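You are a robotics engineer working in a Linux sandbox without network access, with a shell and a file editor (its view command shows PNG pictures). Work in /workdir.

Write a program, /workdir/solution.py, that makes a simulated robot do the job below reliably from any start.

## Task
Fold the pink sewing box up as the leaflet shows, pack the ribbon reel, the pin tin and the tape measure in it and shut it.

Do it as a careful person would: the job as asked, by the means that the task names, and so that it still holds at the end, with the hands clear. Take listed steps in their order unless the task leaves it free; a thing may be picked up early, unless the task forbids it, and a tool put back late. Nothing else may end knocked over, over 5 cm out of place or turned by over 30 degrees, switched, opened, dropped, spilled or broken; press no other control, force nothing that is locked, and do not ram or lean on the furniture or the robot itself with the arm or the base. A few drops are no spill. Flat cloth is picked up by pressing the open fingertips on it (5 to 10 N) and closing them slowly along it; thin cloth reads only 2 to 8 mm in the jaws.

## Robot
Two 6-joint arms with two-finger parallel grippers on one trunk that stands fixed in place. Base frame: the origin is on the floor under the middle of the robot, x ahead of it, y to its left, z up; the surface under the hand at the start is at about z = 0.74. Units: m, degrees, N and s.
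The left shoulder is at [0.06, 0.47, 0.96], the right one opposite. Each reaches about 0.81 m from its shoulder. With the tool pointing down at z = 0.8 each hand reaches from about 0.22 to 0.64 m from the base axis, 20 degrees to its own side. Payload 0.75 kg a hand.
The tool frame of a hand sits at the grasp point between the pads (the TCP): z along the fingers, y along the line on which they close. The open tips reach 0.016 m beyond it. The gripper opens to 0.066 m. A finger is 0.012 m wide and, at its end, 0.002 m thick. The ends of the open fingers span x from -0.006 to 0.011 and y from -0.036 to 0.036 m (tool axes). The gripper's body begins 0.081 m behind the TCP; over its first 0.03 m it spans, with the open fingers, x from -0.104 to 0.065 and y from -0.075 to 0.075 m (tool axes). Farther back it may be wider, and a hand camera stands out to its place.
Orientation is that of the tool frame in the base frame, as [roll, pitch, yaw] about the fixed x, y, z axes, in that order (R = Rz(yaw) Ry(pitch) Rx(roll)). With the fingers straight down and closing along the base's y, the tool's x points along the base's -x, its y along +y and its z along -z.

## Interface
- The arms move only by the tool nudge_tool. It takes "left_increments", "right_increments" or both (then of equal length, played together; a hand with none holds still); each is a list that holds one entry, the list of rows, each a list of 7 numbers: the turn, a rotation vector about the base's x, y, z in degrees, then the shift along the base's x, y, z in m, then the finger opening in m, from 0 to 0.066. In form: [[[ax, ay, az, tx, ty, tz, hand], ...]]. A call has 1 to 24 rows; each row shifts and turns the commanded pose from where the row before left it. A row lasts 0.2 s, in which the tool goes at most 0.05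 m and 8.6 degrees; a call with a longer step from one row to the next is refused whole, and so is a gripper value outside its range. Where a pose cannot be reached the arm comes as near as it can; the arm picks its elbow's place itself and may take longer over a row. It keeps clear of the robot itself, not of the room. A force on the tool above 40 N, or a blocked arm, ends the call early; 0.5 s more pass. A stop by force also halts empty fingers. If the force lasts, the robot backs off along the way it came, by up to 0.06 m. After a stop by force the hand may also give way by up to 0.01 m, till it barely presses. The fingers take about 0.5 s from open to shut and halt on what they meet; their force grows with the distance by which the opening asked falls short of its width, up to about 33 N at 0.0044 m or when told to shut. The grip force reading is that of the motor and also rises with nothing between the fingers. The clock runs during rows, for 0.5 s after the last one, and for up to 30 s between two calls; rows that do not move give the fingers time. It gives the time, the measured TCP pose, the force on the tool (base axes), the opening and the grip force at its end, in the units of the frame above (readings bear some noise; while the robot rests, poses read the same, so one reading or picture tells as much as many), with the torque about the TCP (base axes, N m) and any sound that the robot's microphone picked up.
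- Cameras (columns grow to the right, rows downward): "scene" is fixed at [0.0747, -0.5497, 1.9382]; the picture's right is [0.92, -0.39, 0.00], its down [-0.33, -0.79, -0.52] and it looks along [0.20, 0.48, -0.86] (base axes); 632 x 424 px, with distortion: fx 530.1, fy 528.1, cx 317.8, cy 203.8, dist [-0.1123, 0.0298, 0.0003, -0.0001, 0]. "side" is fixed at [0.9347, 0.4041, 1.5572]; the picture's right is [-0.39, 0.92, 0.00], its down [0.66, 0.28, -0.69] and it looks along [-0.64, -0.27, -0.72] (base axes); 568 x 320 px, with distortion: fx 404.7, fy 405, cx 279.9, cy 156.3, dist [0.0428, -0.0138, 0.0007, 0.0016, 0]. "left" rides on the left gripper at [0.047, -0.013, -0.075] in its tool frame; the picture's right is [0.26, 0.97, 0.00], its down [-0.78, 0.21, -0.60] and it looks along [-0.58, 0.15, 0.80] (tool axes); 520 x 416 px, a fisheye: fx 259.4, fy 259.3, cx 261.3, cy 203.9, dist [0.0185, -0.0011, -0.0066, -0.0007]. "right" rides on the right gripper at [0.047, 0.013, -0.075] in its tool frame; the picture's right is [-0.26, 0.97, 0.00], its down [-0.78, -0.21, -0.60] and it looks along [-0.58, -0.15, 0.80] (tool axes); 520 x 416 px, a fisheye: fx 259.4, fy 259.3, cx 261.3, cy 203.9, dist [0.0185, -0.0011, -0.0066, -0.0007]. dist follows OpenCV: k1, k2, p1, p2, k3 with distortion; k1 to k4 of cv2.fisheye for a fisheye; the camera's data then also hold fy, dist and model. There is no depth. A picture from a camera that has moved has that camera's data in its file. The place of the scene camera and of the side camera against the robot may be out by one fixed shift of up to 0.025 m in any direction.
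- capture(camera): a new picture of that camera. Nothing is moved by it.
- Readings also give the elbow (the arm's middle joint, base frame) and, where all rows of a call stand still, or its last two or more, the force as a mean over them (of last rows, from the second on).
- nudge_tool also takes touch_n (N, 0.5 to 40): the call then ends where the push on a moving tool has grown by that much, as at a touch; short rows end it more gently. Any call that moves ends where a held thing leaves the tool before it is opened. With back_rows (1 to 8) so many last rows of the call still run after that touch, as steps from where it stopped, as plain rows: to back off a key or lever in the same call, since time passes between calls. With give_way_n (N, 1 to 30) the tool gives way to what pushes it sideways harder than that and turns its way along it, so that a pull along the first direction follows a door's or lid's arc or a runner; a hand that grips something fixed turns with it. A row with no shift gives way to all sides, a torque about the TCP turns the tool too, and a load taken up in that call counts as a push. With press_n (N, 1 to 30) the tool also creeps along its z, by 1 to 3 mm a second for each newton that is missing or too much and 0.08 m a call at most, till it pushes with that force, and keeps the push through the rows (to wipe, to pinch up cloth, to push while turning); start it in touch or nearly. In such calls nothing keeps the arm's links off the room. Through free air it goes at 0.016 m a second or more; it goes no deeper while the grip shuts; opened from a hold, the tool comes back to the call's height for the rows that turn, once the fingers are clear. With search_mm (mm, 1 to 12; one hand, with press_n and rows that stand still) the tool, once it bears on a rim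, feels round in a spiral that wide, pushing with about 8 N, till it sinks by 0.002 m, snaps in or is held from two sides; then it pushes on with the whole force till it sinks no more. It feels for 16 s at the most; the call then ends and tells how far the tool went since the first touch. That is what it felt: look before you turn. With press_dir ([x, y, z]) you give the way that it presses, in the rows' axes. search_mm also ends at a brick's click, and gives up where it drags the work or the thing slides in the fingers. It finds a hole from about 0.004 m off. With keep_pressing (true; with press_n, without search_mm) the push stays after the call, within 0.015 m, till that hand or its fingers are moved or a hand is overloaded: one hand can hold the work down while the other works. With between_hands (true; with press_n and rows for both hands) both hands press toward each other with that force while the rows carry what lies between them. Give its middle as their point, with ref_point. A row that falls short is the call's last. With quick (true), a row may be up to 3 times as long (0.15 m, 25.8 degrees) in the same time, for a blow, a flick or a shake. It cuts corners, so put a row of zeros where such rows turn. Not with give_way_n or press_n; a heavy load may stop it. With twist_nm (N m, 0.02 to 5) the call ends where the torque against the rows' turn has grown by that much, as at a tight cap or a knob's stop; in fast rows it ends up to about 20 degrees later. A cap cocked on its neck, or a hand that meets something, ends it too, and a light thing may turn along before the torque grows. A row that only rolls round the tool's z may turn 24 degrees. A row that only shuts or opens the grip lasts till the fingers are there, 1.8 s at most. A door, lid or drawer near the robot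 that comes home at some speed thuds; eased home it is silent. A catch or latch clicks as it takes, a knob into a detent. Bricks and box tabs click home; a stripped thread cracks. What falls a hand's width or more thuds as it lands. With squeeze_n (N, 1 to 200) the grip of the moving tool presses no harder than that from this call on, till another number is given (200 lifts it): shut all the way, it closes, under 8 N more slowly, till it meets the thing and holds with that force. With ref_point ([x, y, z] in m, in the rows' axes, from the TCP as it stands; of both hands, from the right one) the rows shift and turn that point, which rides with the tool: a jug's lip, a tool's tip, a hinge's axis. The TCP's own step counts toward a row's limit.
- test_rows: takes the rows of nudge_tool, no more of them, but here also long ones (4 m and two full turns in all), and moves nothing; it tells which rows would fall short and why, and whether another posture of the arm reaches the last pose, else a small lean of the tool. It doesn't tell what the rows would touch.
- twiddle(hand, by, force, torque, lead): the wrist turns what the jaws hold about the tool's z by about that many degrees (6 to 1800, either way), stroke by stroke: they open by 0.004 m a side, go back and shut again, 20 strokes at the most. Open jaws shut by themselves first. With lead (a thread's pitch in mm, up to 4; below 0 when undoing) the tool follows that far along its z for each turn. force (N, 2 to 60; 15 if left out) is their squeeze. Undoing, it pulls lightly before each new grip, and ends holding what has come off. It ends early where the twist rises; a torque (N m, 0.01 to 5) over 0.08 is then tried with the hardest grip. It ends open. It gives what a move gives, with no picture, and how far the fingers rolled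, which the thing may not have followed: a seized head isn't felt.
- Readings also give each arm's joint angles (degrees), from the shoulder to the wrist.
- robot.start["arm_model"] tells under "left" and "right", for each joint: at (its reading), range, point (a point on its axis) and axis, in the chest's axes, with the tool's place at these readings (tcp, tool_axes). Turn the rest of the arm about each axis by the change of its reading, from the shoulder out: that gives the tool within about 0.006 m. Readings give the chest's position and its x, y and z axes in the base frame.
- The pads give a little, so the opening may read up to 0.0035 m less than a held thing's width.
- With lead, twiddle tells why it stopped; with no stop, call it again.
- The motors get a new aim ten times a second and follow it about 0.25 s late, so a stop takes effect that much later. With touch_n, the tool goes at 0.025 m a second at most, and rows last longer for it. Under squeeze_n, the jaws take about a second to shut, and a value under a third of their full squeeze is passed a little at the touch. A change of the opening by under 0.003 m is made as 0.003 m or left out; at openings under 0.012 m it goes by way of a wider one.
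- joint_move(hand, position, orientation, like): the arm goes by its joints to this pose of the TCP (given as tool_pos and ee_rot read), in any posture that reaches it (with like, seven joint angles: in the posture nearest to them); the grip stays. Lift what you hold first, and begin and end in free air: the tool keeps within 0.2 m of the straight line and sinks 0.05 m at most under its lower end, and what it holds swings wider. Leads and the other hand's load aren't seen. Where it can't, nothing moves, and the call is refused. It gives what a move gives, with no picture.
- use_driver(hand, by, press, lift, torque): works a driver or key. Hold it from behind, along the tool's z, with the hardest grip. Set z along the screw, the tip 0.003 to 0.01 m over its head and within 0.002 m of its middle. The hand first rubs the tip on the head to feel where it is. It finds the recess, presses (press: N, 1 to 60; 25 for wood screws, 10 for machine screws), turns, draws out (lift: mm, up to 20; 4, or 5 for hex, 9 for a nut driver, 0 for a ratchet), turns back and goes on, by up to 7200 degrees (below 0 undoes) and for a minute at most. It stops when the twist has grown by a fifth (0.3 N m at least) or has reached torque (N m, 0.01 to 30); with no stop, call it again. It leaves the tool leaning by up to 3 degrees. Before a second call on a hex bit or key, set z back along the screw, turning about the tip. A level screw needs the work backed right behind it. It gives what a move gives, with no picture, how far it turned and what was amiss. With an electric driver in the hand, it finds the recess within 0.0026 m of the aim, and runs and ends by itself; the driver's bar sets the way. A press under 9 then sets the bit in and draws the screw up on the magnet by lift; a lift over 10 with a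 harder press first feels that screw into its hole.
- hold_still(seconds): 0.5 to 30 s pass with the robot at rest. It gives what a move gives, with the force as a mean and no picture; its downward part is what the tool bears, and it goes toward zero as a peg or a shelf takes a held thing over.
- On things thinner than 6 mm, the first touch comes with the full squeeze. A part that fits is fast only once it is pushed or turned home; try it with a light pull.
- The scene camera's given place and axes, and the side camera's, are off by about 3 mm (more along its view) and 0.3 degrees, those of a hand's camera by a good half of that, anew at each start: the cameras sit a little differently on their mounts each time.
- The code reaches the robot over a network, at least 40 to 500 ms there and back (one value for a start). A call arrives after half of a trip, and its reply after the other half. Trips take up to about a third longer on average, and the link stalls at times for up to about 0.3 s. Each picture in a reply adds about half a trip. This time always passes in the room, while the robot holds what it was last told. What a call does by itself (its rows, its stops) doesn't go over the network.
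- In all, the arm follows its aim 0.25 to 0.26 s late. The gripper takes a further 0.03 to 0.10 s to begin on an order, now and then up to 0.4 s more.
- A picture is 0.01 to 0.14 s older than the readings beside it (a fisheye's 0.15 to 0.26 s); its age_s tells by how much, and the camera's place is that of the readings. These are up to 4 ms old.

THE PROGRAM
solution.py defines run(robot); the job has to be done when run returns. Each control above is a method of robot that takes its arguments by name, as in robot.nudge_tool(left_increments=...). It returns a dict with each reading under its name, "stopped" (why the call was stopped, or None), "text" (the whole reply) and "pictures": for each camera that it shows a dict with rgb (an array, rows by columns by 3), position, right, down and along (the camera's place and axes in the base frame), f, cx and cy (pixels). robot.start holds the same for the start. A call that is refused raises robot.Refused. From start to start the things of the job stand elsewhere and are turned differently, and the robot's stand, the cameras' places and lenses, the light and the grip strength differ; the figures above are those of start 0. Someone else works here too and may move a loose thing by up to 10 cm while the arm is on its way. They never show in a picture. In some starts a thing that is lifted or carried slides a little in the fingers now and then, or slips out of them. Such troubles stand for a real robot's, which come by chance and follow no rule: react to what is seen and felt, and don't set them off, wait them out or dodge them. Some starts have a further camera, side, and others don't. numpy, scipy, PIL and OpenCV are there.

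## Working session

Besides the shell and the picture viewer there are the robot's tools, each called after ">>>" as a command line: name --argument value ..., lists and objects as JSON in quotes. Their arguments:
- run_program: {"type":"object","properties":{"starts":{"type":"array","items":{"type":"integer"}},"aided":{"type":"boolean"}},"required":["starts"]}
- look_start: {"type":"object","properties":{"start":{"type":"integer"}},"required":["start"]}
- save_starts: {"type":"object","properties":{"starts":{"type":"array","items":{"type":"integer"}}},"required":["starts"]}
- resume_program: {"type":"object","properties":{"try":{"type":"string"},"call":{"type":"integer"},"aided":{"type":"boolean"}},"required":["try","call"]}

Start 0 reads:
time_s: 0.0
left_tool_pos: [0.3685, 0.1991, 1.0283]
left_ee_rot: [179.5, -0.5, 180.0]
left_wrist_force: [0.4, 0.7, -0.4]
left_moment: [0.0, -0.02, 0.01]
left_opening: 0.066
left_grip_force: 0.0
left_joint angles: [41.3, 10.5, 0.0, 82.6, -0.1, 87.7, 41.3]
left_elbow: [0.1447, 0.3951, 1.2441]
right_tool_pos: [0.3701, -0.1948, 0.9833]
right_ee_rot: [-179.4, -0.5, 180.0]
right_wrist_force: [0.2, -1.2, 0.1]
right_moment: [0.05, -0.04, 0.03]
right_opening: 0.066
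right_grip_force: 0.1
right_joint angles: [41.6, 12.4, 0.0, 88.6, -0.1, 79.8, 41.6]
right_elbow: [0.152, -0.388, 1.2399]
chest position: [0.0001, -0.0, 0.9599]
chest axes: [[1.0, -0.0001, 0.0], [0.0001, 1.0, 0.0], [0.0, 0.0, 1.0]]
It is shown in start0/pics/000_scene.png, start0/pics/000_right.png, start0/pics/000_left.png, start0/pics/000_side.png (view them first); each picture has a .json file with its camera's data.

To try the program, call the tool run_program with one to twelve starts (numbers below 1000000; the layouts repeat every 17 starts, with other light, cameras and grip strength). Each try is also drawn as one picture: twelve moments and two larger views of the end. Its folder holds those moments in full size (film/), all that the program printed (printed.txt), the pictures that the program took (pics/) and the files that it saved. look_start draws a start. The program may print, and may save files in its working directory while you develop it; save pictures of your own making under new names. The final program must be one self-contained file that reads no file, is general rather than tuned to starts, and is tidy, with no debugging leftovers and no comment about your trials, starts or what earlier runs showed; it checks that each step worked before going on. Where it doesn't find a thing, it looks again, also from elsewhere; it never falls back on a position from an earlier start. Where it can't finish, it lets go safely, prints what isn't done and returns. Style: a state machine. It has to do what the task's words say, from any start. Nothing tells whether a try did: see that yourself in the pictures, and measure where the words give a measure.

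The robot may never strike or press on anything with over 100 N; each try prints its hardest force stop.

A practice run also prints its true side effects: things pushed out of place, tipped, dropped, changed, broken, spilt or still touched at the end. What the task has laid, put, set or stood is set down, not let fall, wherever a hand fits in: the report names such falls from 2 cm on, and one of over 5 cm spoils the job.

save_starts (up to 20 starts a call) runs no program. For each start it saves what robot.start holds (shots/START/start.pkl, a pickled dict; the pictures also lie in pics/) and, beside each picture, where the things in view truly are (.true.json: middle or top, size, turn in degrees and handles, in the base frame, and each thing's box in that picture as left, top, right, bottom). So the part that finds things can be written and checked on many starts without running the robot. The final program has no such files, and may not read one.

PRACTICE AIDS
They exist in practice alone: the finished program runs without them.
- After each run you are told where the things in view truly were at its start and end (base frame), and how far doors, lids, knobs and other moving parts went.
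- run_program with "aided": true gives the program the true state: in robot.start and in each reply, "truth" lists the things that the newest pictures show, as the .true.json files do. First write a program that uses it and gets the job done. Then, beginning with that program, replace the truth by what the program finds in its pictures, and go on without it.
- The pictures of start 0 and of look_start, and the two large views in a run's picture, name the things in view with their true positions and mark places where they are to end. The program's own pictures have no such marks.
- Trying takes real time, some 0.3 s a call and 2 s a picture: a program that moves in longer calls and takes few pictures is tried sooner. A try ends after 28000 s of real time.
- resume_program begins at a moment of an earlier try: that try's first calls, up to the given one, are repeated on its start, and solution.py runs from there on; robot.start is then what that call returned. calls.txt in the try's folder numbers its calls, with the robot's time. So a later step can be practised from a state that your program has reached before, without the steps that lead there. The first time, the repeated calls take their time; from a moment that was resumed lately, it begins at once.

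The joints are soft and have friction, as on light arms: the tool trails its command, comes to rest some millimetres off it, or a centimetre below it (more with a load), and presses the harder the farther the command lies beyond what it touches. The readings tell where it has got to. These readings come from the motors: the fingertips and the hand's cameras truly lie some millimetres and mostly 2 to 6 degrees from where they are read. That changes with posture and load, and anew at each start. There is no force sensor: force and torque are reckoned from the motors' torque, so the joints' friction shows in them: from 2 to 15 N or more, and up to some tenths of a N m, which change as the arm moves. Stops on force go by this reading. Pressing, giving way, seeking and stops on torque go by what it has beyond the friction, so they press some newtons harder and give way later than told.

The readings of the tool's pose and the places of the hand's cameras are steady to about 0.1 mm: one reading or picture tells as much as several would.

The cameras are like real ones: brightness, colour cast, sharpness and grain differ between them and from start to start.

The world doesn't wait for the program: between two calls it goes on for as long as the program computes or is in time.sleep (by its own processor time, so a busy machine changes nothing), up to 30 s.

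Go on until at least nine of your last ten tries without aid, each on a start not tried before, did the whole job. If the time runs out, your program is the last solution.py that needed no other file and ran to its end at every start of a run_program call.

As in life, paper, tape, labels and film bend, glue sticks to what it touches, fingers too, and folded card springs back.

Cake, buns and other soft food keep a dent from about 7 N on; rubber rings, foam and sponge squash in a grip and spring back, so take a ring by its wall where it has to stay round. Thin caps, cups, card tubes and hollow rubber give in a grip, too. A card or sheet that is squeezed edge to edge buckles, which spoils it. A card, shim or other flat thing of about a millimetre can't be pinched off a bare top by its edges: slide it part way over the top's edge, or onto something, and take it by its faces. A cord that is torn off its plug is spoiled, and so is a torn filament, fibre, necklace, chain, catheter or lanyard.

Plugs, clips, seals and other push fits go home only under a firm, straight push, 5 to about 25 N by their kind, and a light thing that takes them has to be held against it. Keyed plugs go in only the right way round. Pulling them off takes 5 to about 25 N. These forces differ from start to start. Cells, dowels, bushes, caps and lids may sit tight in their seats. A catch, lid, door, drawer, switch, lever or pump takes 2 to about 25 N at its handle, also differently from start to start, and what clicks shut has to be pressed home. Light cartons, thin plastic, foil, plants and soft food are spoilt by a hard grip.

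```bash
cd /workdir; ls -laR . | head -60; for f in start0/pics/*.json; do echo $f; cat $f; echo; done; nproc; free -g
```

```text
.:
total 16
drwxr-xr-x  4 agent agent 4096 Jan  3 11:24 .
drwxr-xr-x 22 root  root  4096 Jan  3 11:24 ..
drwxr-xr-x  2 agent agent 4096 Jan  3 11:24 pics
drwxr-xr-x  3 agent agent 4096 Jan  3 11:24 start0

./pics:
total 8
drwxr-xr-x 2 agent agent 4096 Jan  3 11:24 .
drwxr-xr-x 4 agent agent 4096 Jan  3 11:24 ..

./start0:
total 12
drwxr-xr-x 3 agent agent 4096 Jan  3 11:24 .
drwxr-xr-x 4 agent agent 4096 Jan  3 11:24 ..
drwxr-xr-x 2 agent agent 4096 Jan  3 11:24 pics

./start0/pics:
total 1432
drwxr-xr-x 2 agent agent   4096 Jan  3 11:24 .
drwxr-xr-x 3 agent agent   4096 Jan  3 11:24 ..
-rw-r--r-- 1 agent agent    273 Jan  1  1970 000_left.json
-rw-r--r-- 1 agent agent 338789 Jan  1  1970 000_left.png
-rw-r--r-- 1 agent agent    278 Jan  1  1970 000_right.json
-rw-r--r-- 1 agent agent 312044 Jan  1  1970 000_right.png
-rw-r--r-- 1 agent agent    278 Jan  1  1970 000_scene.json
-rw-r--r-- 1 agent agent 458112 Jan  1  1970 000_scene.png
-rw-r--r-- 1 agent agent    276 Jan  1  1970 000_side.json
-rw-r--r-- 1 agent agent 324197 Jan  1  1970 000_side.png
start0/pics/000_left.json
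{"position": [0.3228, 0.1866, 1.1031], "right": [-0.2554, 0.9667, 0.0112], "down": [0.7808, 0.1994, 0.592], "along": [0.5702, 0.16, -0.8058], "f": 259.4, "cx": 261.3, "cy": 203.9, "fy": 259.3, "dist": [0.0185, -0.0011, -0.0066, -0.0007], "model": "fisheye", "age_s": 0.224}
start0/pics/000_right.json
{"position": [0.3235, -0.1811, 1.0582], "right": [0.2564, 0.9665, -0.0117], "down": [0.781, -0.1999, 0.5916], "along": [0.5695, -0.1609, -0.8061], "f": 259.4, "cx": 261.3, "cy": 203.9, "fy": 259.3, "dist": [0.0185, -0.0011, -0.0066, -0.0007], "model": "fisheye", "age_s": 0.213}
start0/pics/000_scene.json
{"position": [0.0747, -0.5497, 1.9382], "right": [0.9222, -0.3868, 0.0], "down": [-0.3315, -0.7904, -0.5152], "along": [0.1993, 0.4751, -0.8571], "f": 530.1, "cx": 317.8, "cy": 203.8, "fy": 528.1, "dist": [-0.1123, 0.0298, 0.0003, -0.0001, 0], "model": "radial", "age_s": 0.059}
start0/pics/000_side.json
{"position": [0.9347, 0.4041, 1.5572], "right": [-0.3917, 0.9201, 0.0], "down": [0.6631, 0.2823, -0.6932], "along": [-0.6378, -0.2715, -0.7207], "f": 404.7, "cx": 279.9, "cy": 156.3, "fy": 405.0, "dist": [0.0428, -0.0138, 0.0007, 0.0016, 0], "model": "radial", "age_s": 0.039}
2
               total        used        free      shared  buff/cache   available
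Mem:               3           0           3           0           0           3
Swap:              0           0           0
```

View /workdir/start0/pics/000_scene.png

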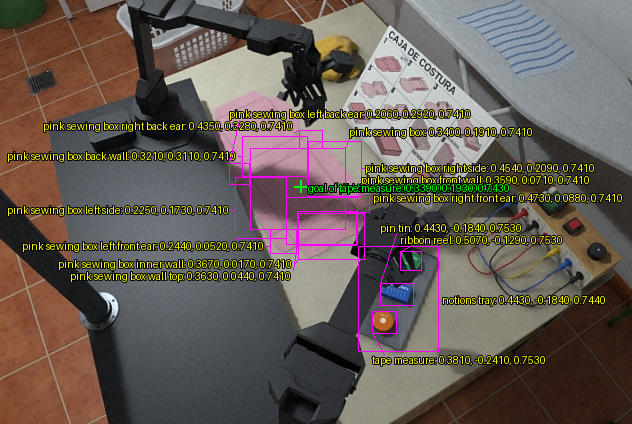

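View /workdir/start0/pics/000_right.png

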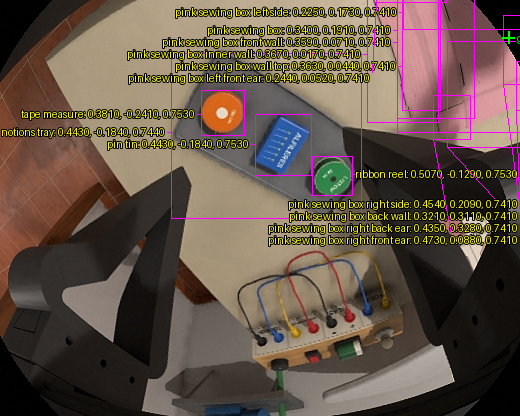

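View /workdir/start0/pics/000_left.png

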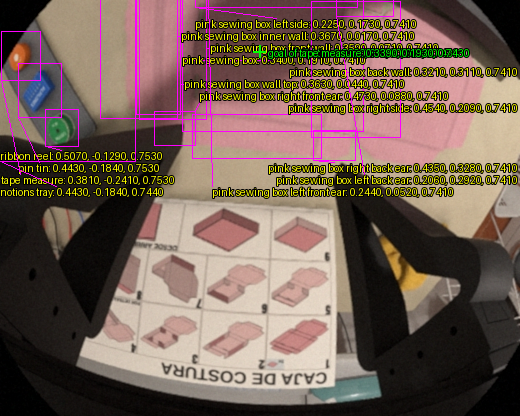

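View /workdir/start0/pics/000_side.png

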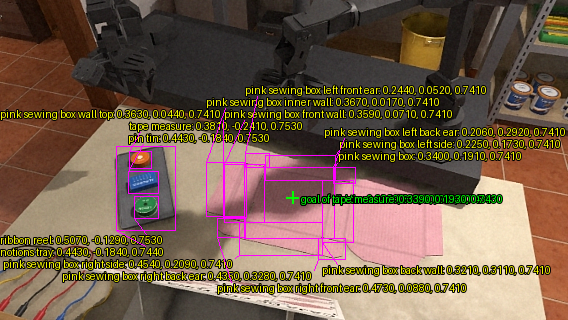

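>>> save_starts --starts '[0,1,2,3,4,5,6,7,8,9,10,11,12,13,14,15,16]'

```text
shots/0: start.pkl, pics/000_scene.true.json, pics/000_right.true.json, pics/000_left.true.json, pics/000_side.true.json
shots/1: start.pkl, pics/000_scene.true.json, pics/000_right.true.json, pics/000_left.true.json, pics/000_side.true.json
shots/2: start.pkl, pics/000_scene.true.json, pics/000_right.true.json, pics/000_left.true.json, pics/000_side.true.json
shots/3: start.pkl, pics/000_scene.true.json, pics/000_right.true.json, pics/000_left.true.json, pics/000_side.true.json
shots/4: start.pkl, pics/000_scene.true.json, pics/000_right.true.json, pics/000_left.true.json, pics/000_side.true.json
shots/5: start.pkl, pics/000_scene.true.json, pics/000_right.true.json, pics/000_left.true.json, pics/000_side.true.json
shots/6: start.pkl, pics/000_scene.true.json, pics/000_right.true.json, pics/000_left.true.json, pics/000_side.true.json
shots/7: start.pkl, pics/000_scene.true.json, pics/000_right.true.json, pics/000_left.true.json, pics/000_side.true.json
shots/8: start.pkl, pics/000_scene.true.json, pics/000_right.true.json, pics/000_left.true.json, pics/000_side.true.json
shots/9: start.pkl, pics/000_scene.true.json, pics/000_right.true.json, pics/000_left.true.json, pics/000_side.true.json
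shots/10: start.pkl, pics/000_scene.true.json, pics/000_right.true.json, pics/000_left.true.json, pics/000_side.true.json
shots/11: start.pkl, pics/000_scene.true.json, pics/000_right.true.json, pics/000_left.true.json, pics/000_side.true.json
shots/12: start.pkl, pics/000_scene.true.json, pics/000_right.true.json, pics/000_left.true.json, pics/000_side.true.json
shots/13: start.pkl, pics/000_scene.true.json, pics/000_right.true.json, pics/000_left.true.json, pics/000_side.true.json
shots/14: start.pkl, pics/000_scene.true.json, pics/000_right.true.json, pics/000_left.true.json, pics/000_side.true.json
shots/15: start.pkl, pics/000_scene.true.json, pics/000_right.true.json, pics/000_left.true.json, pics/000_side.true.json
shots/16: start.pkl, pics/000_scene.true.json, pics/000_right.true.json, pics/000_left.true.json, pics/000_side.true.json
```

```bash
cd /workdir; ls -R shots/0; python3 -c "
import json
d=json.load(open('shots/0/pics/000_scene.true.json'))
print(json.dumps(d,indent=0)[:6000])
"; python3 -c "
import pickle
d=pickle.load(open('shots/0/start.pkl','rb'))
for k,v in d.items():
    if k=='pictures':
        for c,p in v.items(): print(c,{kk:(vv if kk!='rgb' else vv.shape) for kk,vv in p.items()})
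    else: print(k,repr(v))
"; python3 -V; pip list 2>/dev/null
```

```text
shots/0:
pics
start.pkl

shots/0/pics:
000_left.json
000_left.png
000_left.true.json
000_right.json
000_right.png
000_right.true.json
000_scene.json
000_scene.png
000_scene.true.json
000_side.json
000_side.png
000_side.true.json
{
"time_s": 0.0,
"things": [
{
"name": "pink sewing box",
"centre": [
0.34,
0.191,
0.741
],
"size": [
0.183,
0.193,
0.003
],
"yaw": 9.0,
"tilt": 0,
"foot_top_z": [
0.74,
0.743
],
"box": [
250,
148,
345,
229
]
},
{
"name": "ribbon reel",
"centre": [
0.507,
-0.129,
0.753
],
"size": [
0.052,
0.052,
0.019
],
"yaw": -59.0,
"tilt": 0,
"foot_top_z": [
0.744,
0.763
],
"box": [
400,
251,
421,
270
]
},
{
"name": "pink sewing box inside",
"top": [
0.339,
0.193,
0.743
],
"size": [
0.156,
0.156
],
"yaw": 9.0
},
{
"name": "pin tin",
"centre": [
0.443,
-0.184,
0.753
],
"size": [
0.068,
0.044,
0.018
],
"yaw": -45.0,
"tilt": 0,
"foot_top_z": [
0.744,
0.762
],
"box": [
380,
283,
413,
305
]
},
{
"name": "tape measure",
"centre": [
0.381,
-0.241,
0.753
],
"size": [
0.055,
0.05,
0.018
],
"yaw": -39.0,
"tilt": 0,
"foot_top_z": [
0.744,
0.762
],
"box": [
372,
311,
396,
333
]
},
{
"name": "notions tray",
"centre": [
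0.443,
-0.184,
0.744
],
"size": [
0.13,
0.26,
0.009
],
"yaw": -49.0,
"tilt": 0,
"foot_top_z": [
0.74,
0.749
],
"box": [
358,
246,
438,
351
]
},
{
"name": "pink sewing box right side",
"centre": [
0.454,
0.209,
0.741
],
"moves": "turns",
"axis": [
0.16,
-0.99,
0.0
],
"pivot": [
0.43,
0.205,
0.741
],
"now": 0.0,
"shut_open": [
90.0,
0.0
],
"box": [
308,
141,
361,
196
]
},
{
"name": "pink sewing box back wall",
"centre": [
0.321,
0.311,
0.741
],
"moves": "turns",
"axis": [
0.99,
0.16,
0.0
],
"pivot": [
0.324,
0.286,
0.741
],
"now": -0.0,
"shut_open": [
90.0,
0.0
],
"box": [
242,
136,
307,
176
]
},
{
"name": "pink sewing box front wall",
"centre": [
0.359,
0.071,
0.741
],
"moves": "turns",
"axis": [
-0.99,
-0.16,
0.0
],
"pivot": [
0.355,
0.096,
0.741
],
"now": -0.0,
"shut_open": [
90.0,
0.0
],
"box": [
286,
197,
357,
244
]
},
{
"name": "pink sewing box left side",
"centre": [
0.225,
0.173,
0.741
],
"moves": "turns",
"axis": [
-0.16,
0.99,
0.0
],
"pivot": [
0.249,
0.177,
0.741
],
"now": 0.0,
"shut_open": [
90.0,
0.0
],
"box": [
235,
177,
286,
238
]
},
{
"name": "pink sewing box inner wall",
"centre": [
0.367,
0.017,
0.741
],
"handles": [
[
0.37,
0.001,
0.741
]
],
"moves": "turns",
"axis": [
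-0.99,
-0.16,
0.0
],
"pivot": [
0.364,
0.041,
0.741
],
"now": 0.0,
"shut_open": [
90.0,
0.0
],
"box": [
298,
213,
364,
259
]
},
{
"name": "pink sewing box right back ear",
"centre": [
0.435,
0.328,
0.741
],
"handles": [
[
0.428,
0.349,
0.741
]
],
"moves": "turns",
"axis": [
0.99,
0.16,
0.0
],
"pivot": [
0.44,
0.301,
0.741
],
"now": 0.0,
"shut_open": [
90.0,
0.0
],
"box": [
299,
130,
322,
148
]
},
{
"name": "pink sewing box right front ear",
"centre": [
0.473,
0.088,
0.741
],
"handles": [
[
0.473,
0.065,
0.741
]
],
"moves": "turns",
"axis": [
-0.99,
-0.16,
0.0
],
"pivot": [
0.47,
0.117,
0.741
],
"now": -0.0,
"shut_open": [
90.0,
0.0
],
"box": [
345,
188,
369,
212
]
},
{
"name": "pink sewing box wall top",
"centre": [
0.363,
0.044,
0.741
],
"moves": "turns",
"axis": [
-0.99,
-0.16,
0.0
],
"pivot": [
0.362,
0.047,
0.741
],
"now": -0.0,
"shut_open": [
90.0,
0.0
],
"box": [
297,
211,
356,
245
]
},
{
"name": "pink sewing box left back ear",
"centre": [
0.206,
0.292,
0.741
],
"handles": [
[
0.213,
0.314,
0.741
]
],
"moves": "turns",
"axis": [
0.99,
0.16,
0.0
],
"pivot": [
0.21,
0.265,
0.741
],
"now": 0.0,
"shut_open": [
90.0,
0.0
],
"box": [
229,
163,
249,
184
]
},
{
"name": "pink sewing box left front ear",
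"centre": [
0.244,
0.052,
0.741
],
"handles": [
[
0.258,
0.031,
0.741
]
],
"moves": "turns",
"axis": [
-0.99,
-0.16,
0.0
],
"pivot": [
0.239,
0.081,
0.741
],
"now": -0.0,
"shut_open": [
90.0,
0.0
],
"box": [
270,
229,
296,
253
]
}
]
}
stopped None
text 'time_s: 0.0\nleft_tool_pos: [0.3685, 0.1991, 1.0283]\nleft_ee_rot: [179.5, -0.5, 180.0]\nleft_wrist_force: [0.4, 0.7, -0.4]\nleft_moment: [0.0, -0.02, 0.01]\nleft_opening: 0.066\nleft_grip_force: 0.0\nleft_joint angles: [41.3, 10.5, 0.0, 82.6, -0.1, 87.7, 41.3]\nleft_elbow: [0.1447, 0.3951, 1.2441]\nright_tool_pos: [0.3701, -0.1948, 0.9833]\nright_ee_rot: [-179.4, -0.5, 180.0]\nright_wrist_force: [0.2, -1.2, 0.1]\nright_moment: [0.05, -0.04, 0.03]\nright_opening: 0.066\nright_grip_force: 0.1\nright_joint angles: [41.6, 12.4, 0.0, 88.6, -0.1, 79.8, 41.6]\nright_elbow: [0.152, -0.388, 1.2399]\nchest position: [0.0001, -0.0, 0.9599]\nchest axes: [[1.0, -0.0001, 0.0], [0.0001, 1.0, 0.0], [0.0, 0.0, 1.0]]'
time_s 0.0
left_tool_pos [0.3685, 0.1991, 1.0283]
left_ee_rot [179.5, -0.5, 180.0]
left_wrist_force [0.4, 0.7, -0.4]
left_moment [0.0, -0.02, 0.01]
left_opening 0.066
left_grip_force 0.0
left_joint angles [41.3, 10.5, 0.0, 82.6, -0.1, 87.7, 41.3]
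left_elbow [0.1447, 0.3951, 1.2441]
right_tool_pos [0.3701, -0.1948, 0.9833]
right_ee_rot [-179.4, -0.5, 180.0]
right_wrist_force [0.2, -1.2, 0.1]
right_moment [0.05, -0.04, 0.03]
right_opening 0.066
right_grip_force 0.1
right_joint angles [41.6, 12.4, 0.0, 88.6, -0.1, 79.8, 41.6]
right_elbow [0.152, -0.388, 1.2399]
chest position [0.0001, -0.0, 0.9599]
chest axes [[1.0, -0.0001, 0.0], [0.0001, 1.0, 0.0], [0.0, 0.0, 1.0]]
scene {'position': array([ 0.0747, -0.5497,  1.9382]), 'right': array([ 0.9222, -0.3868,  0.    ]), 'down': array([-0.3315, -0.7904, -0.5152]), 'along': array([ 0.1993,  0.4751, -0.8571]), 'f': 530.1, 'cx': 317.8, 'cy': 203.8, 'fy': 528.1, 'dist': array([-1.123e-01,  2.980e-02,  3.000e-04, -1.000e-04,  0.000e+00]), 'model': 'radial', 'age_s': 0.059, 'rgb': (424, 632, 3)}
right {'position': array([ 0.3235, -0.1811,  1.0582]), 'right': array([ 0.2564,  0.9665, -0.0117]), 'down': array([ 0.781 , -0.1999,  0.5916]), 'along': array([ 0.5695, -0.1609, -0.8061]), 'f': 259.4, 'cx': 261.3, 'cy': 203.9, 'fy': 259.3, 'dist': array([ 0.0185, -0.0011, -0.0066, -0.0007]), 'model': 'fisheye', 'age_s': 0.213, 'rgb': (416, 520, 3)}
left {'position': array([0.3228, 0.1866, 1.1031]), 'right': array([-0.2554,  0.9667,  0.0112]), 'down': array([0.7808, 0.1994, 0.592 ]), 'along': array([ 0.5702,  0.16  , -0.8058]), 'f': 259.4, 'cx': 261.3, 'cy': 203.9, 'fy': 259.3, 'dist': array([ 0.0185, -0.0011, -0.0066, -0.0007]), 'model': 'fisheye', 'age_s': 0.224, 'rgb': (416, 520, 3)}
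side {'position': array([0.9347, 0.4041, 1.5572]), 'right': array([-0.3917,  0.9201,  0.    ]), 'down': array([ 0.6631,  0.2823, -0.6932]), 'along': array([-0.6378, -0.2715, -0.7207]), 'f': 404.7, 'cx': 279.9, 'cy': 156.3, 'fy': 405.0, 'dist': array([ 0.0428, -0.0138,  0.0007,  0.0016,  0.    ]), 'model': 'radial', 'age_s': 0.039, 'rgb': (320, 568, 3)}
arm_model {'left': {'at': [41.31, 10.5, 0.0, 82.55, -0.06, 87.69, 41.29], 'range': [[-175.0, 175.0], [-104.0, 70.0], [0.0, 0.0], [2.0, 178.0], [-175.0, 175.0], [-105.0, 126.0], [-175.0, 175.0]], 'point': [[0.06, 0.47, -0.048], [0.06, 0.47, 0.0], [0.06, 0.47, 0.0], [0.1451, 0.3952, 0.2841], [0.2951, 0.2634, 0.2734], [0.3701, 0.1975, 0.2681], [0.3692, 0.1985, 0.1634]], 'axis': [[0.0, 0.0, -1.0], [0.6601, 0.7512, 0.0], [0.0, 0.0, 0.0], [0.6601, 0.7512, 0.0], [-0.7501, 0.6591, 0.0534], [0.6601, 0.7512, 0.001], [0.0091, -0.0094, 0.9999]], 'slides': [False, False, False, False, False, False, False], 'tcp': [0.3684, 0.1994, 0.0684], 'tool_axes': [[-1.0, -0.0004, 0.0083], [-0.0004, 1.0, 0.0094], [-0.0083, 0.0094, -0.9999]]}, 'right': {'at': [41.63, 12.43, 0.0, 88.57, -0.06, 79.8, 41.57], 'range': [[-175.0, 175.0], [-104.0, 70.0], [0.0, 0.0], [2.0, 178.0], [-175.0, 175.0], [-105.0, 126.0], [-175.0, 175.0]], 'point': [[0.06, -0.47, -0.0481], [0.06, -0.47, 0.0], [0.06, -0.47, 0.0], [0.1517, -0.3885, 0.2802], [0.2985, -0.2581, 0.242], [0.3719, -0.1928, 0.2229], [0.3708, -0.1939, 0.1182]], 'axis': [[0.0, 0.0, 1.0], [-0.6643, 0.7475, 0.0], [0.0, 0.0, 0.0], [-0.6643, 0.7475, 0.0], [0.7337, 0.6521, -0.1908], [-0.6644, 0.7473, -0.001], [-0.0098, -0.01, -0.9999]], 'slides': [False, False, False, False, False, False, False], 'tcp': [0.37, -0.1948, 0.0232], 'tool_axes': [[-1.0, -0.0004, 0.009], [-0.0005, 1.0, -0.01], [-0.009, -0.01, -0.9999]]}}
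Python 3.13.15
```

```bash
cd /workdir; python3 -c "
import cv2,numpy as np,scipy,PIL
print(cv2.__version__,np.__version__,scipy.__version__,PIL.__version__)
import importlib
for m in ['mujoco','torch','sklearn','matplotlib','skimage','numba']:
    try: importlib.import_module(m); print(m,'yes')
    except Exception as e: print(m,'no')
"
mkdir -p v; python3 -c "
import cv2,numpy as np
for c in ['scene','left','side','right']:
    im=cv2.imread(f'shots/0/pics/000_{c}.png')
    cv2.imwrite(f'v/s0_{c}.png',cv2.resize(im,None,fx=2.5,fy=2.5,interpolation=cv2.INTER_CUBIC))
"; which gcc g++ cc
```

```text
4.12.0 2.3.5 1.16.1 12.3.0
mujoco yes
torch no
sklearn no
matplotlib no
skimage no
numba nowhich: no gcc in (/usr/local/sbin:/usr/local/bin:/usr/sbin:/usr/bin:/sbin:/bin)
which: no g++ in (/usr/local/sbin:/usr/local/bin:/usr/sbin:/usr/bin:/sbin:/bin)
which: no cc in (/usr/local/sbin:/usr/local/bin:/usr/sbin:/usr/bin:/sbin:/bin)
```

View /workdir/v/s0_scene.png

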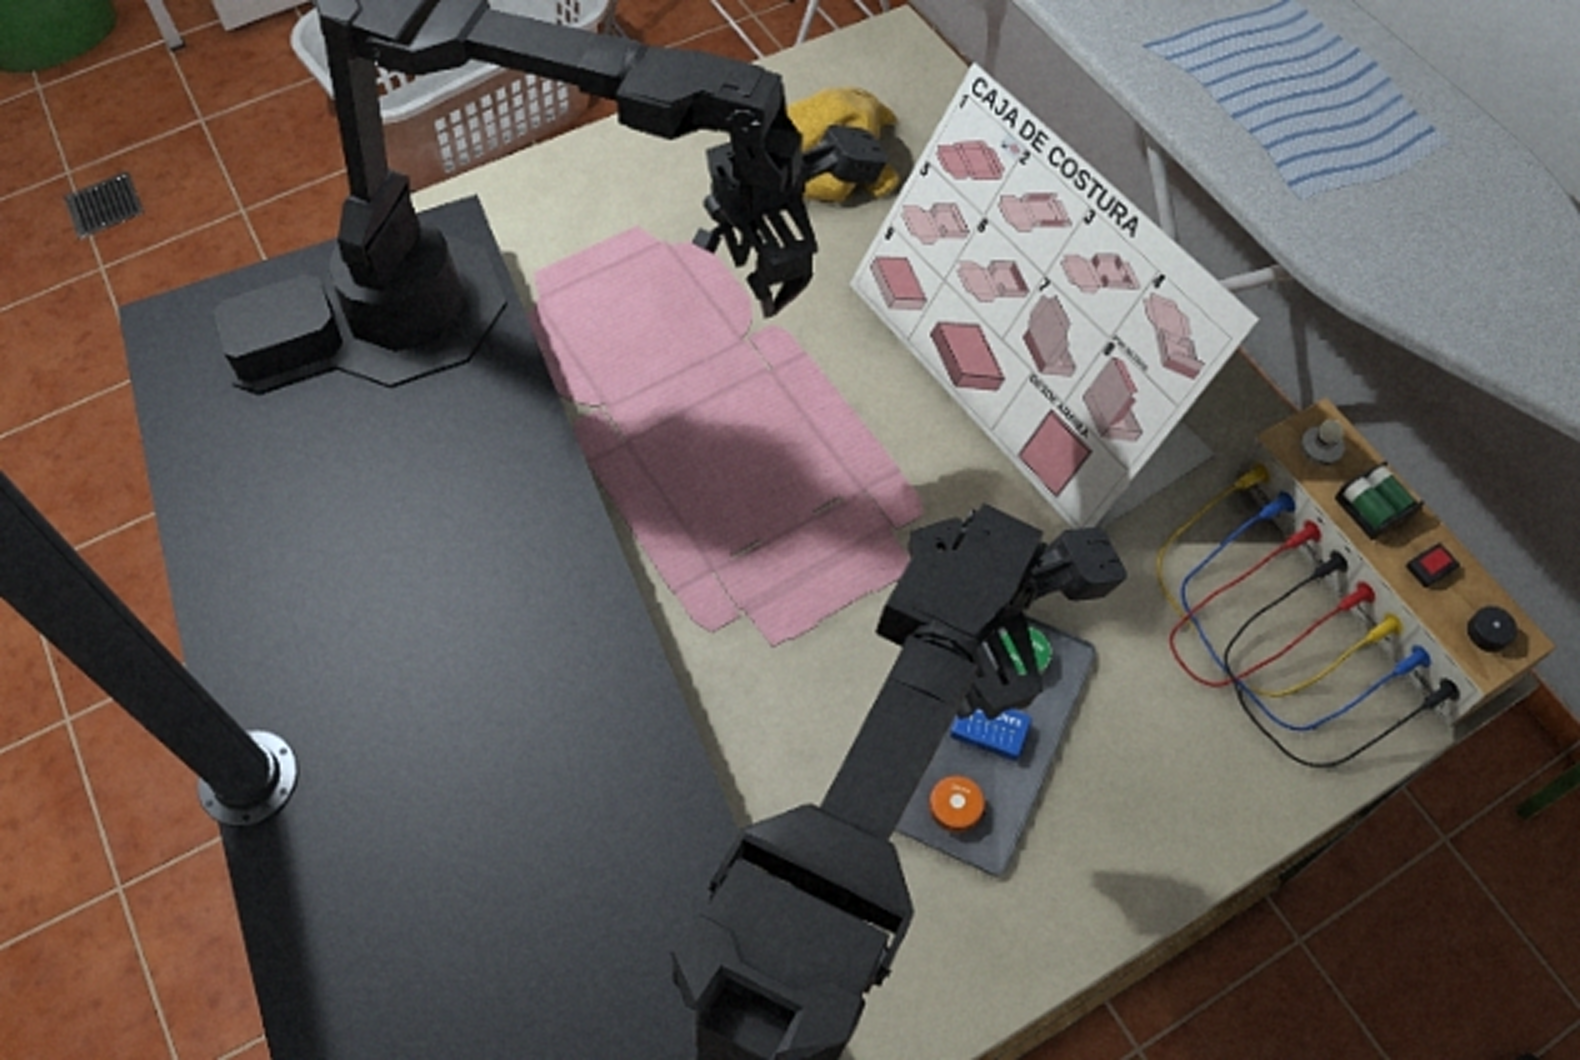

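View /workdir/v/s0_left.png

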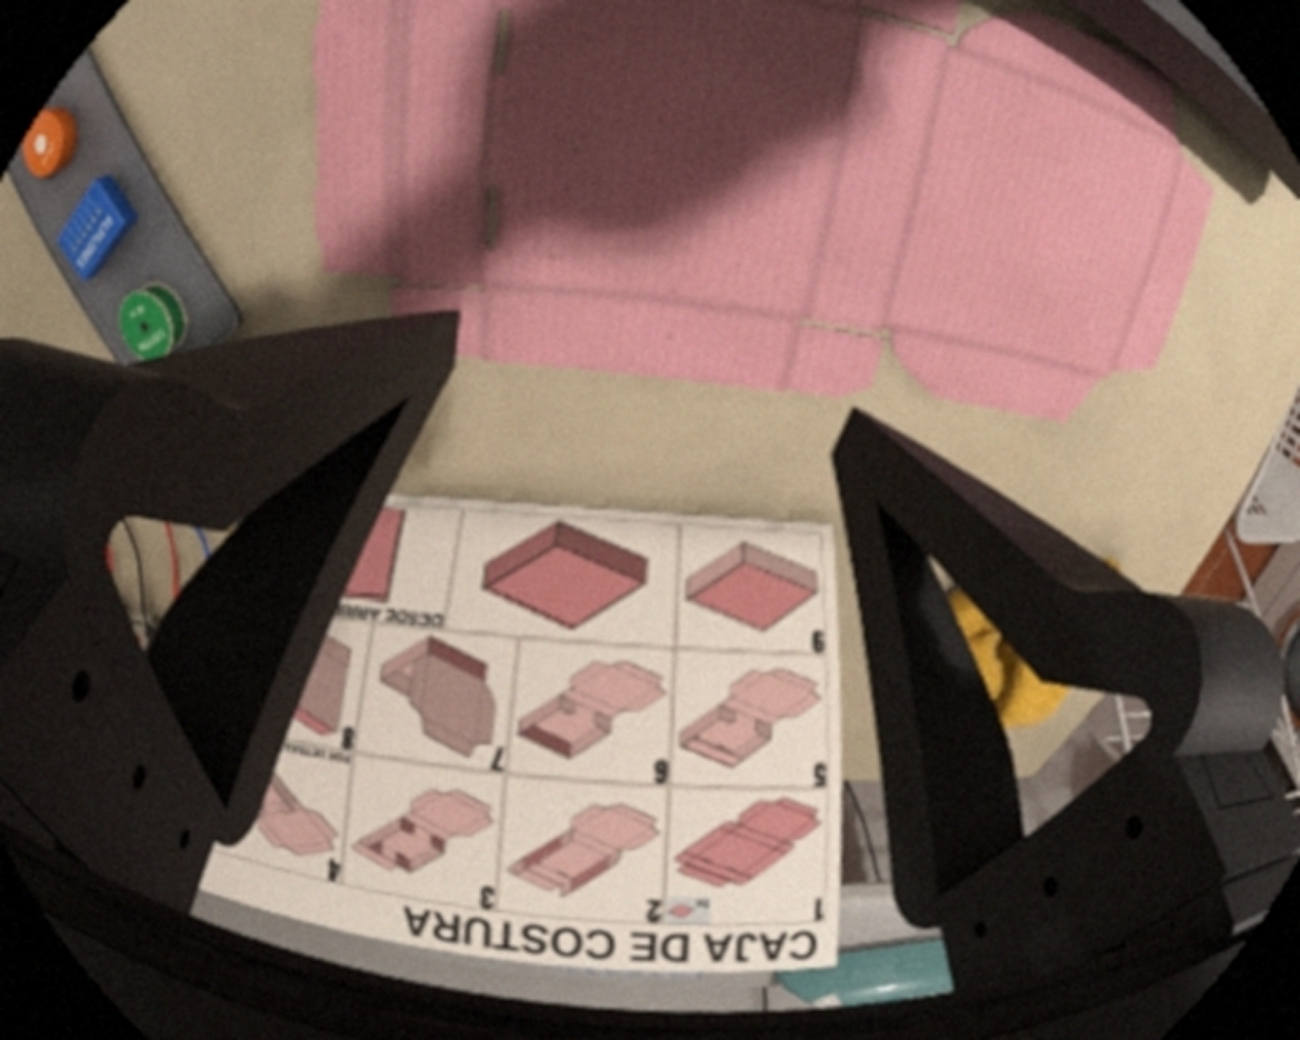

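```bash
cd /workdir; python3 -c "
import cv2,numpy as np,json
ims=[cv2.imread(f'shots/{i}/pics/000_scene.png') for i in range(17)]
for i,im in enumerate(ims):
    print(i,im.shape); 
ims=[cv2.resize(im,(632,424)) for im in ims]
for i,im in enumerate(ims): cv2.putText(im,str(i),(10,30),0,1,(0,255,255),2)
ims.append(np.zeros_like(ims[0]))
cv2.imwrite('v/all_a.png',np.vstack([np.hstack(ims[i*3:i*3+3]) for i in range(3)]))
cv2.imwrite('v/all_b.png',np.vstack([np.hstack(ims[9+i*3:9+i*3+3]) for i in range(3)]))
import pickle
for i in range(17):
    d=json.load(open(f'shots/{i}/pics/000_scene.true.json'))
    s=pickle.load(open(f'shots/{i}/start.pkl','rb'))
    print(i, s['left_tool_pos'],s['right_tool_pos'], s['chest position'], list(s['pictures']))
    for t in d['things']:
        if 'size' in t and 'centre' in t: print('    ',t['name'],t['centre'],t['size'],t['yaw'])
"
```

```text
0 (424, 632, 3)
1 (424, 632, 3)
2 (424, 632, 3)
3 (424, 632, 3)
4 (424, 632, 3)
5 (424, 632, 3)
6 (424, 632, 3)
7 (424, 632, 3)
8 (424, 632, 3)
9 (424, 632, 3)
10 (424, 632, 3)
11 (424, 632, 3)
12 (424, 632, 3)
13 (424, 632, 3)
14 (424, 632, 3)
15 (424, 632, 3)
16 (424, 632, 3)
0 [0.3685, 0.1991, 1.0283] [0.3701, -0.1948, 0.9833] [0.0001, -0.0, 0.9599] ['scene', 'right', 'left', 'side']
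     pink sewing box [0.34, 0.191, 0.741] [0.183, 0.193, 0.003] 9.0
     ribbon reel [0.507, -0.129, 0.753] [0.052, 0.052, 0.019] -59.0
     pin tin [0.443, -0.184, 0.753] [0.068, 0.044, 0.018] -45.0
     tape measure [0.381, -0.241, 0.753] [0.055, 0.05, 0.018] -39.0
     notions tray [0.443, -0.184, 0.744] [0.13, 0.26, 0.009] -49.0
1 [0.2812, 0.0718, 1.0691] [0.3525, -0.2245, 1.0375] [0.0001, -0.0, 0.9601] ['scene', 'right', 'left', 'side']
     pink sewing box [0.434, 0.162, 0.741] [0.183, 0.193, 0.003] 10.0
     ribbon reel [0.472, -0.26, 0.753] [0.052, 0.052, 0.019] 107.0
     pin tin [0.548, -0.222, 0.753] [0.068, 0.044, 0.018] 121.0
     tape measure [0.623, -0.182, 0.753] [0.055, 0.05, 0.018] 127.0
     notions tray [0.548, -0.222, 0.744] [0.13, 0.26, 0.009] 117.0
2 [0.3489, 0.0643, 1.0386] [0.4004, -0.2946, 1.0656] [-0.0002, -0.0001, 0.9602] ['scene', 'right', 'left', 'side']
     pink sewing box [0.386, 0.127, 0.741] [0.183, 0.193, 0.003] -16.0
     ribbon reel [0.514, -0.287, 0.753] [0.052, 0.052, 0.019] -111.0
     pin tin [0.431, -0.272, 0.753] [0.068, 0.044, 0.018] -97.0
     tape measure [0.347, -0.258, 0.753] [0.055, 0.05, 0.018] -91.0
     notions tray [0.431, -0.272, 0.744] [0.13, 0.26, 0.009] -101.0
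3 [0.2881, 0.0363, 1.0464] [0.358, -0.216, 1.0083] [-0.0, 0.0001, 0.96] ['scene', 'right', 'left', 'side']
     pink sewing box [0.462, 0.097, 0.741] [0.183, 0.193, 0.003] 13.0
     ribbon reel [0.493, -0.229, 0.753] [0.052, 0.052, 0.019] -60.0
     pin tin [0.428, -0.283, 0.753] [0.068, 0.044, 0.018] -46.0
     tape measure [0.365, -0.339, 0.753] [0.055, 0.05, 0.018] -40.0
     notions tray [0.428, -0.283, 0.744] [0.13, 0.26, 0.009] -50.0
4 [0.2872, 0.0426, 1.0699] [0.4213, -0.3588, 1.0118] [0.0, 0.0, 0.9598] ['scene', 'right', 'left', 'side']
     pink sewing box [0.326, 0.126, 0.741] [0.183, 0.193, 0.003] 20.0
     ribbon reel [0.433, -0.242, 0.753] [0.052, 0.052, 0.019] -54.0
     pin tin [0.373, -0.303, 0.753] [0.068, 0.044, 0.018] -40.0
     tape measure [0.316, -0.365, 0.753] [0.055, 0.05, 0.018] -34.0
     notions tray [0.373, -0.303, 0.744] [0.13, 0.26, 0.009] -44.0
5 [0.2894, -0.008, 0.9449] [0.3291, -0.3332, 1.0578] [-0.0, 0.0001, 0.9599] ['scene', 'right', 'left', 'side']
     pink sewing box [0.355, 0.1, 0.741] [0.183, 0.193, 0.003] 15.0
     ribbon reel [0.288, -0.29, 0.753] [0.052, 0.052, 0.019] 64.0
     pin tin [0.37, -0.313, 0.753] [0.068, 0.044, 0.018] 78.0
     tape measure [0.452, -0.334, 0.753] [0.055, 0.05, 0.018] 84.0
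     notions tray [0.37, -0.313, 0.744] [0.13, 0.26, 0.009] 74.0
6 [0.3033, 0.1833, 1.0714] [0.2719, -0.1004, 1.057] [0.0001, -0.0001, 0.9601] ['scene', 'right', 'left', 'side']
     pink sewing box [0.477, 0.201, 0.741] [0.183, 0.193, 0.003] -2.0
     ribbon reel [0.358, -0.129, 0.753] [0.052, 0.052, 0.019] 55.0
     pin tin [0.435, -0.164, 0.753] [0.068, 0.044, 0.018] 69.0
     tape measure [0.513, -0.197, 0.753] [0.055, 0.05, 0.018] 75.0
     notions tray [0.435, -0.164, 0.744] [0.13, 0.26, 0.009] 65.0
7 [0.3532, 0.0229, 0.9743] [0.4391, -0.3478, 1.015] [-0.0, -0.0002, 0.96] ['scene', 'right', 'left', 'side']
     pink sewing box [0.439, 0.14, 0.741] [0.183, 0.193, 0.003] 25.0
     ribbon reel [0.44, -0.366, 0.753] [0.052, 0.052, 0.019] 130.0
     pin tin [0.495, -0.3, 0.753] [0.068, 0.044, 0.018] 144.0
     tape measure [0.547, -0.234, 0.753] [0.055, 0.05, 0.018] 150.0
     notions tray [0.495, -0.3, 0.744] [0.13, 0.26, 0.009] 140.0
8 [0.3492, 0.0592, 1.0385] [0.3355, -0.2929, 1.0603] [-0.0, 0.0, 0.96] ['scene', 'right', 'left', 'side']
     pink sewing box [0.355, 0.109, 0.741] [0.183, 0.193, 0.003] 9.0
     ribbon reel [0.409, -0.383, 0.753] [0.052, 0.052, 0.019] -167.0
     pin tin [0.376, -0.305, 0.753] [0.068, 0.044, 0.018] -153.0
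     tape measure [0.341, -0.228, 0.753] [0.055, 0.05, 0.018] -147.0
     notions tray [0.376, -0.305, 0.744] [0.13, 0.26, 0.009] -157.0
9 [0.2899, 0.0044, 1.033] [0.3482, -0.3313, 0.9951] [0.0001, 0.0001, 0.9601] ['scene', 'right', 'left', 'side']
     pink sewing box [0.355, 0.049, 0.741] [0.183, 0.193, 0.003] -3.0
     ribbon reel [0.357, -0.297, 0.753] [0.052, 0.052, 0.019] 52.0
     pin tin [0.432, -0.336, 0.753] [0.068, 0.044, 0.018] 66.0
     tape measure [0.508, -0.373, 0.753] [0.055, 0.05, 0.018] 72.0
     notions tray [0.432, -0.336, 0.744] [0.13, 0.26, 0.009] 62.0
10 [0.2811, 0.0718, 1.073] [0.4315, -0.2209, 0.9788] [0.0001, 0.0001, 0.9602] ['scene', 'right', 'left', 'side']
     pink sewing box [0.453, 0.109, 0.741] [0.183, 0.193, 0.003] -3.0
     ribbon reel [0.461, -0.217, 0.753] [0.052, 0.052, 0.019] 75.0
     pin tin [0.546, -0.225, 0.753] [0.068, 0.044, 0.018] 89.0
     tape measure [0.631, -0.23, 0.753] [0.055, 0.05, 0.018] 95.0
     notions tray [0.546, -0.225, 0.744] [0.13, 0.26, 0.009] 85.0
11 [0.3936, 0.1395, 0.9473] [0.3162, -0.1601, 1.0515] [0.0, -0.0, 0.96] ['scene', 'right', 'left', 'side']
     pink sewing box [0.459, 0.173, 0.741] [0.183, 0.193, 0.003] -8.0
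     ribbon reel [0.335, -0.174, 0.753] [0.052, 0.052, 0.019] 77.0
     pin tin [0.419, -0.179, 0.753] [0.068, 0.044, 0.018] 91.0
     tape measure [0.504, -0.181, 0.753] [0.055, 0.05, 0.018] 97.0
     notions tray [0.419, -0.179, 0.744] [0.13, 0.26, 0.009] 87.0
12 [0.3379, 0.1045, 0.9797] [0.4063, -0.2538, 0.9821] [-0.0001, 0.0002, 0.9601] ['scene', 'right', 'left', 'side']
     pink sewing box [0.446, 0.192, 0.741] [0.183, 0.193, 0.003] -2.0
     ribbon reel [0.426, -0.347, 0.753] [0.052, 0.052, 0.019] -177.0
     pin tin [0.408, -0.264, 0.753] [0.068, 0.044, 0.018] -163.0
     tape measure [0.386, -0.182, 0.753] [0.055, 0.05, 0.018] -157.0
     notions tray [0.408, -0.264, 0.744] [0.13, 0.26, 0.009] -167.0
13 [0.3433, 0.0891, 1.0195] [0.3153, -0.162, 1.0728] [-0.0002, 0.0, 0.9601] ['scene', 'right', 'left', 'side']
     pink sewing box [0.35, 0.156, 0.741] [0.183, 0.193, 0.003] 28.0
     ribbon reel [0.476, -0.2, 0.753] [0.052, 0.052, 0.019] -51.0
     pin tin [0.42, -0.264, 0.753] [0.068, 0.044, 0.018] -37.0
     tape measure [0.367, -0.33, 0.753] [0.055, 0.05, 0.018] -31.0
     notions tray [0.42, -0.264, 0.744] [0.13, 0.26, 0.009] -41.0
14 [0.281, 0.0736, 1.055] [0.3206, -0.1495, 1.0586] [0.0001, 0.0002, 0.96] ['scene', 'right', 'left', 'side']
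     pink sewing box [0.478, 0.197, 0.741] [0.183, 0.193, 0.003] -1.0
     ribbon reel [0.31, -0.194, 0.753] [0.052, 0.052, 0.019] 94.0
     pin tin [0.393, -0.173, 0.753] [0.068, 0.044, 0.018] 108.0
     tape measure [0.474, -0.15, 0.753] [0.055, 0.05, 0.018] 114.0
     notions tray [0.393, -0.173, 0.744] [0.13, 0.26, 0.009] 104.0
15 [0.2865, 0.0476, 1.0418] [0.4229, -0.3991, 1.0235] [-0.0002, -0.0001, 0.9602] ['scene', 'right', 'left', 'side']
     pink sewing box [0.404, 0.082, 0.741] [0.183, 0.193, 0.003] -2.0
     ribbon reel [0.492, -0.251, 0.753] [0.052, 0.052, 0.019] -86.0
     pin tin [0.409, -0.272, 0.753] [0.068, 0.044, 0.018] -72.0
     tape measure [0.328, -0.295, 0.753] [0.055, 0.05, 0.018] -66.0
     notions tray [0.409, -0.272, 0.744] [0.13, 0.26, 0.009] -76.0
16 [0.4588, 0.2885, 0.9886] [0.2803, -0.0722, 0.9465] [0.0001, -0.0, 0.96] ['scene', 'right', 'left', 'side']
     pink sewing box [0.5, 0.267, 0.741] [0.183, 0.193, 0.003] -9.0
     ribbon reel [0.505, -0.165, 0.753] [0.052, 0.052, 0.019] -133.0
     pin tin [0.434, -0.118, 0.753] [0.068, 0.044, 0.018] -119.0
     tape measure [0.362, -0.074, 0.753] [0.055, 0.05, 0.018] -113.0
     notions tray [0.434, -0.118, 0.744] [0.13, 0.26, 0.009] -123.0
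```

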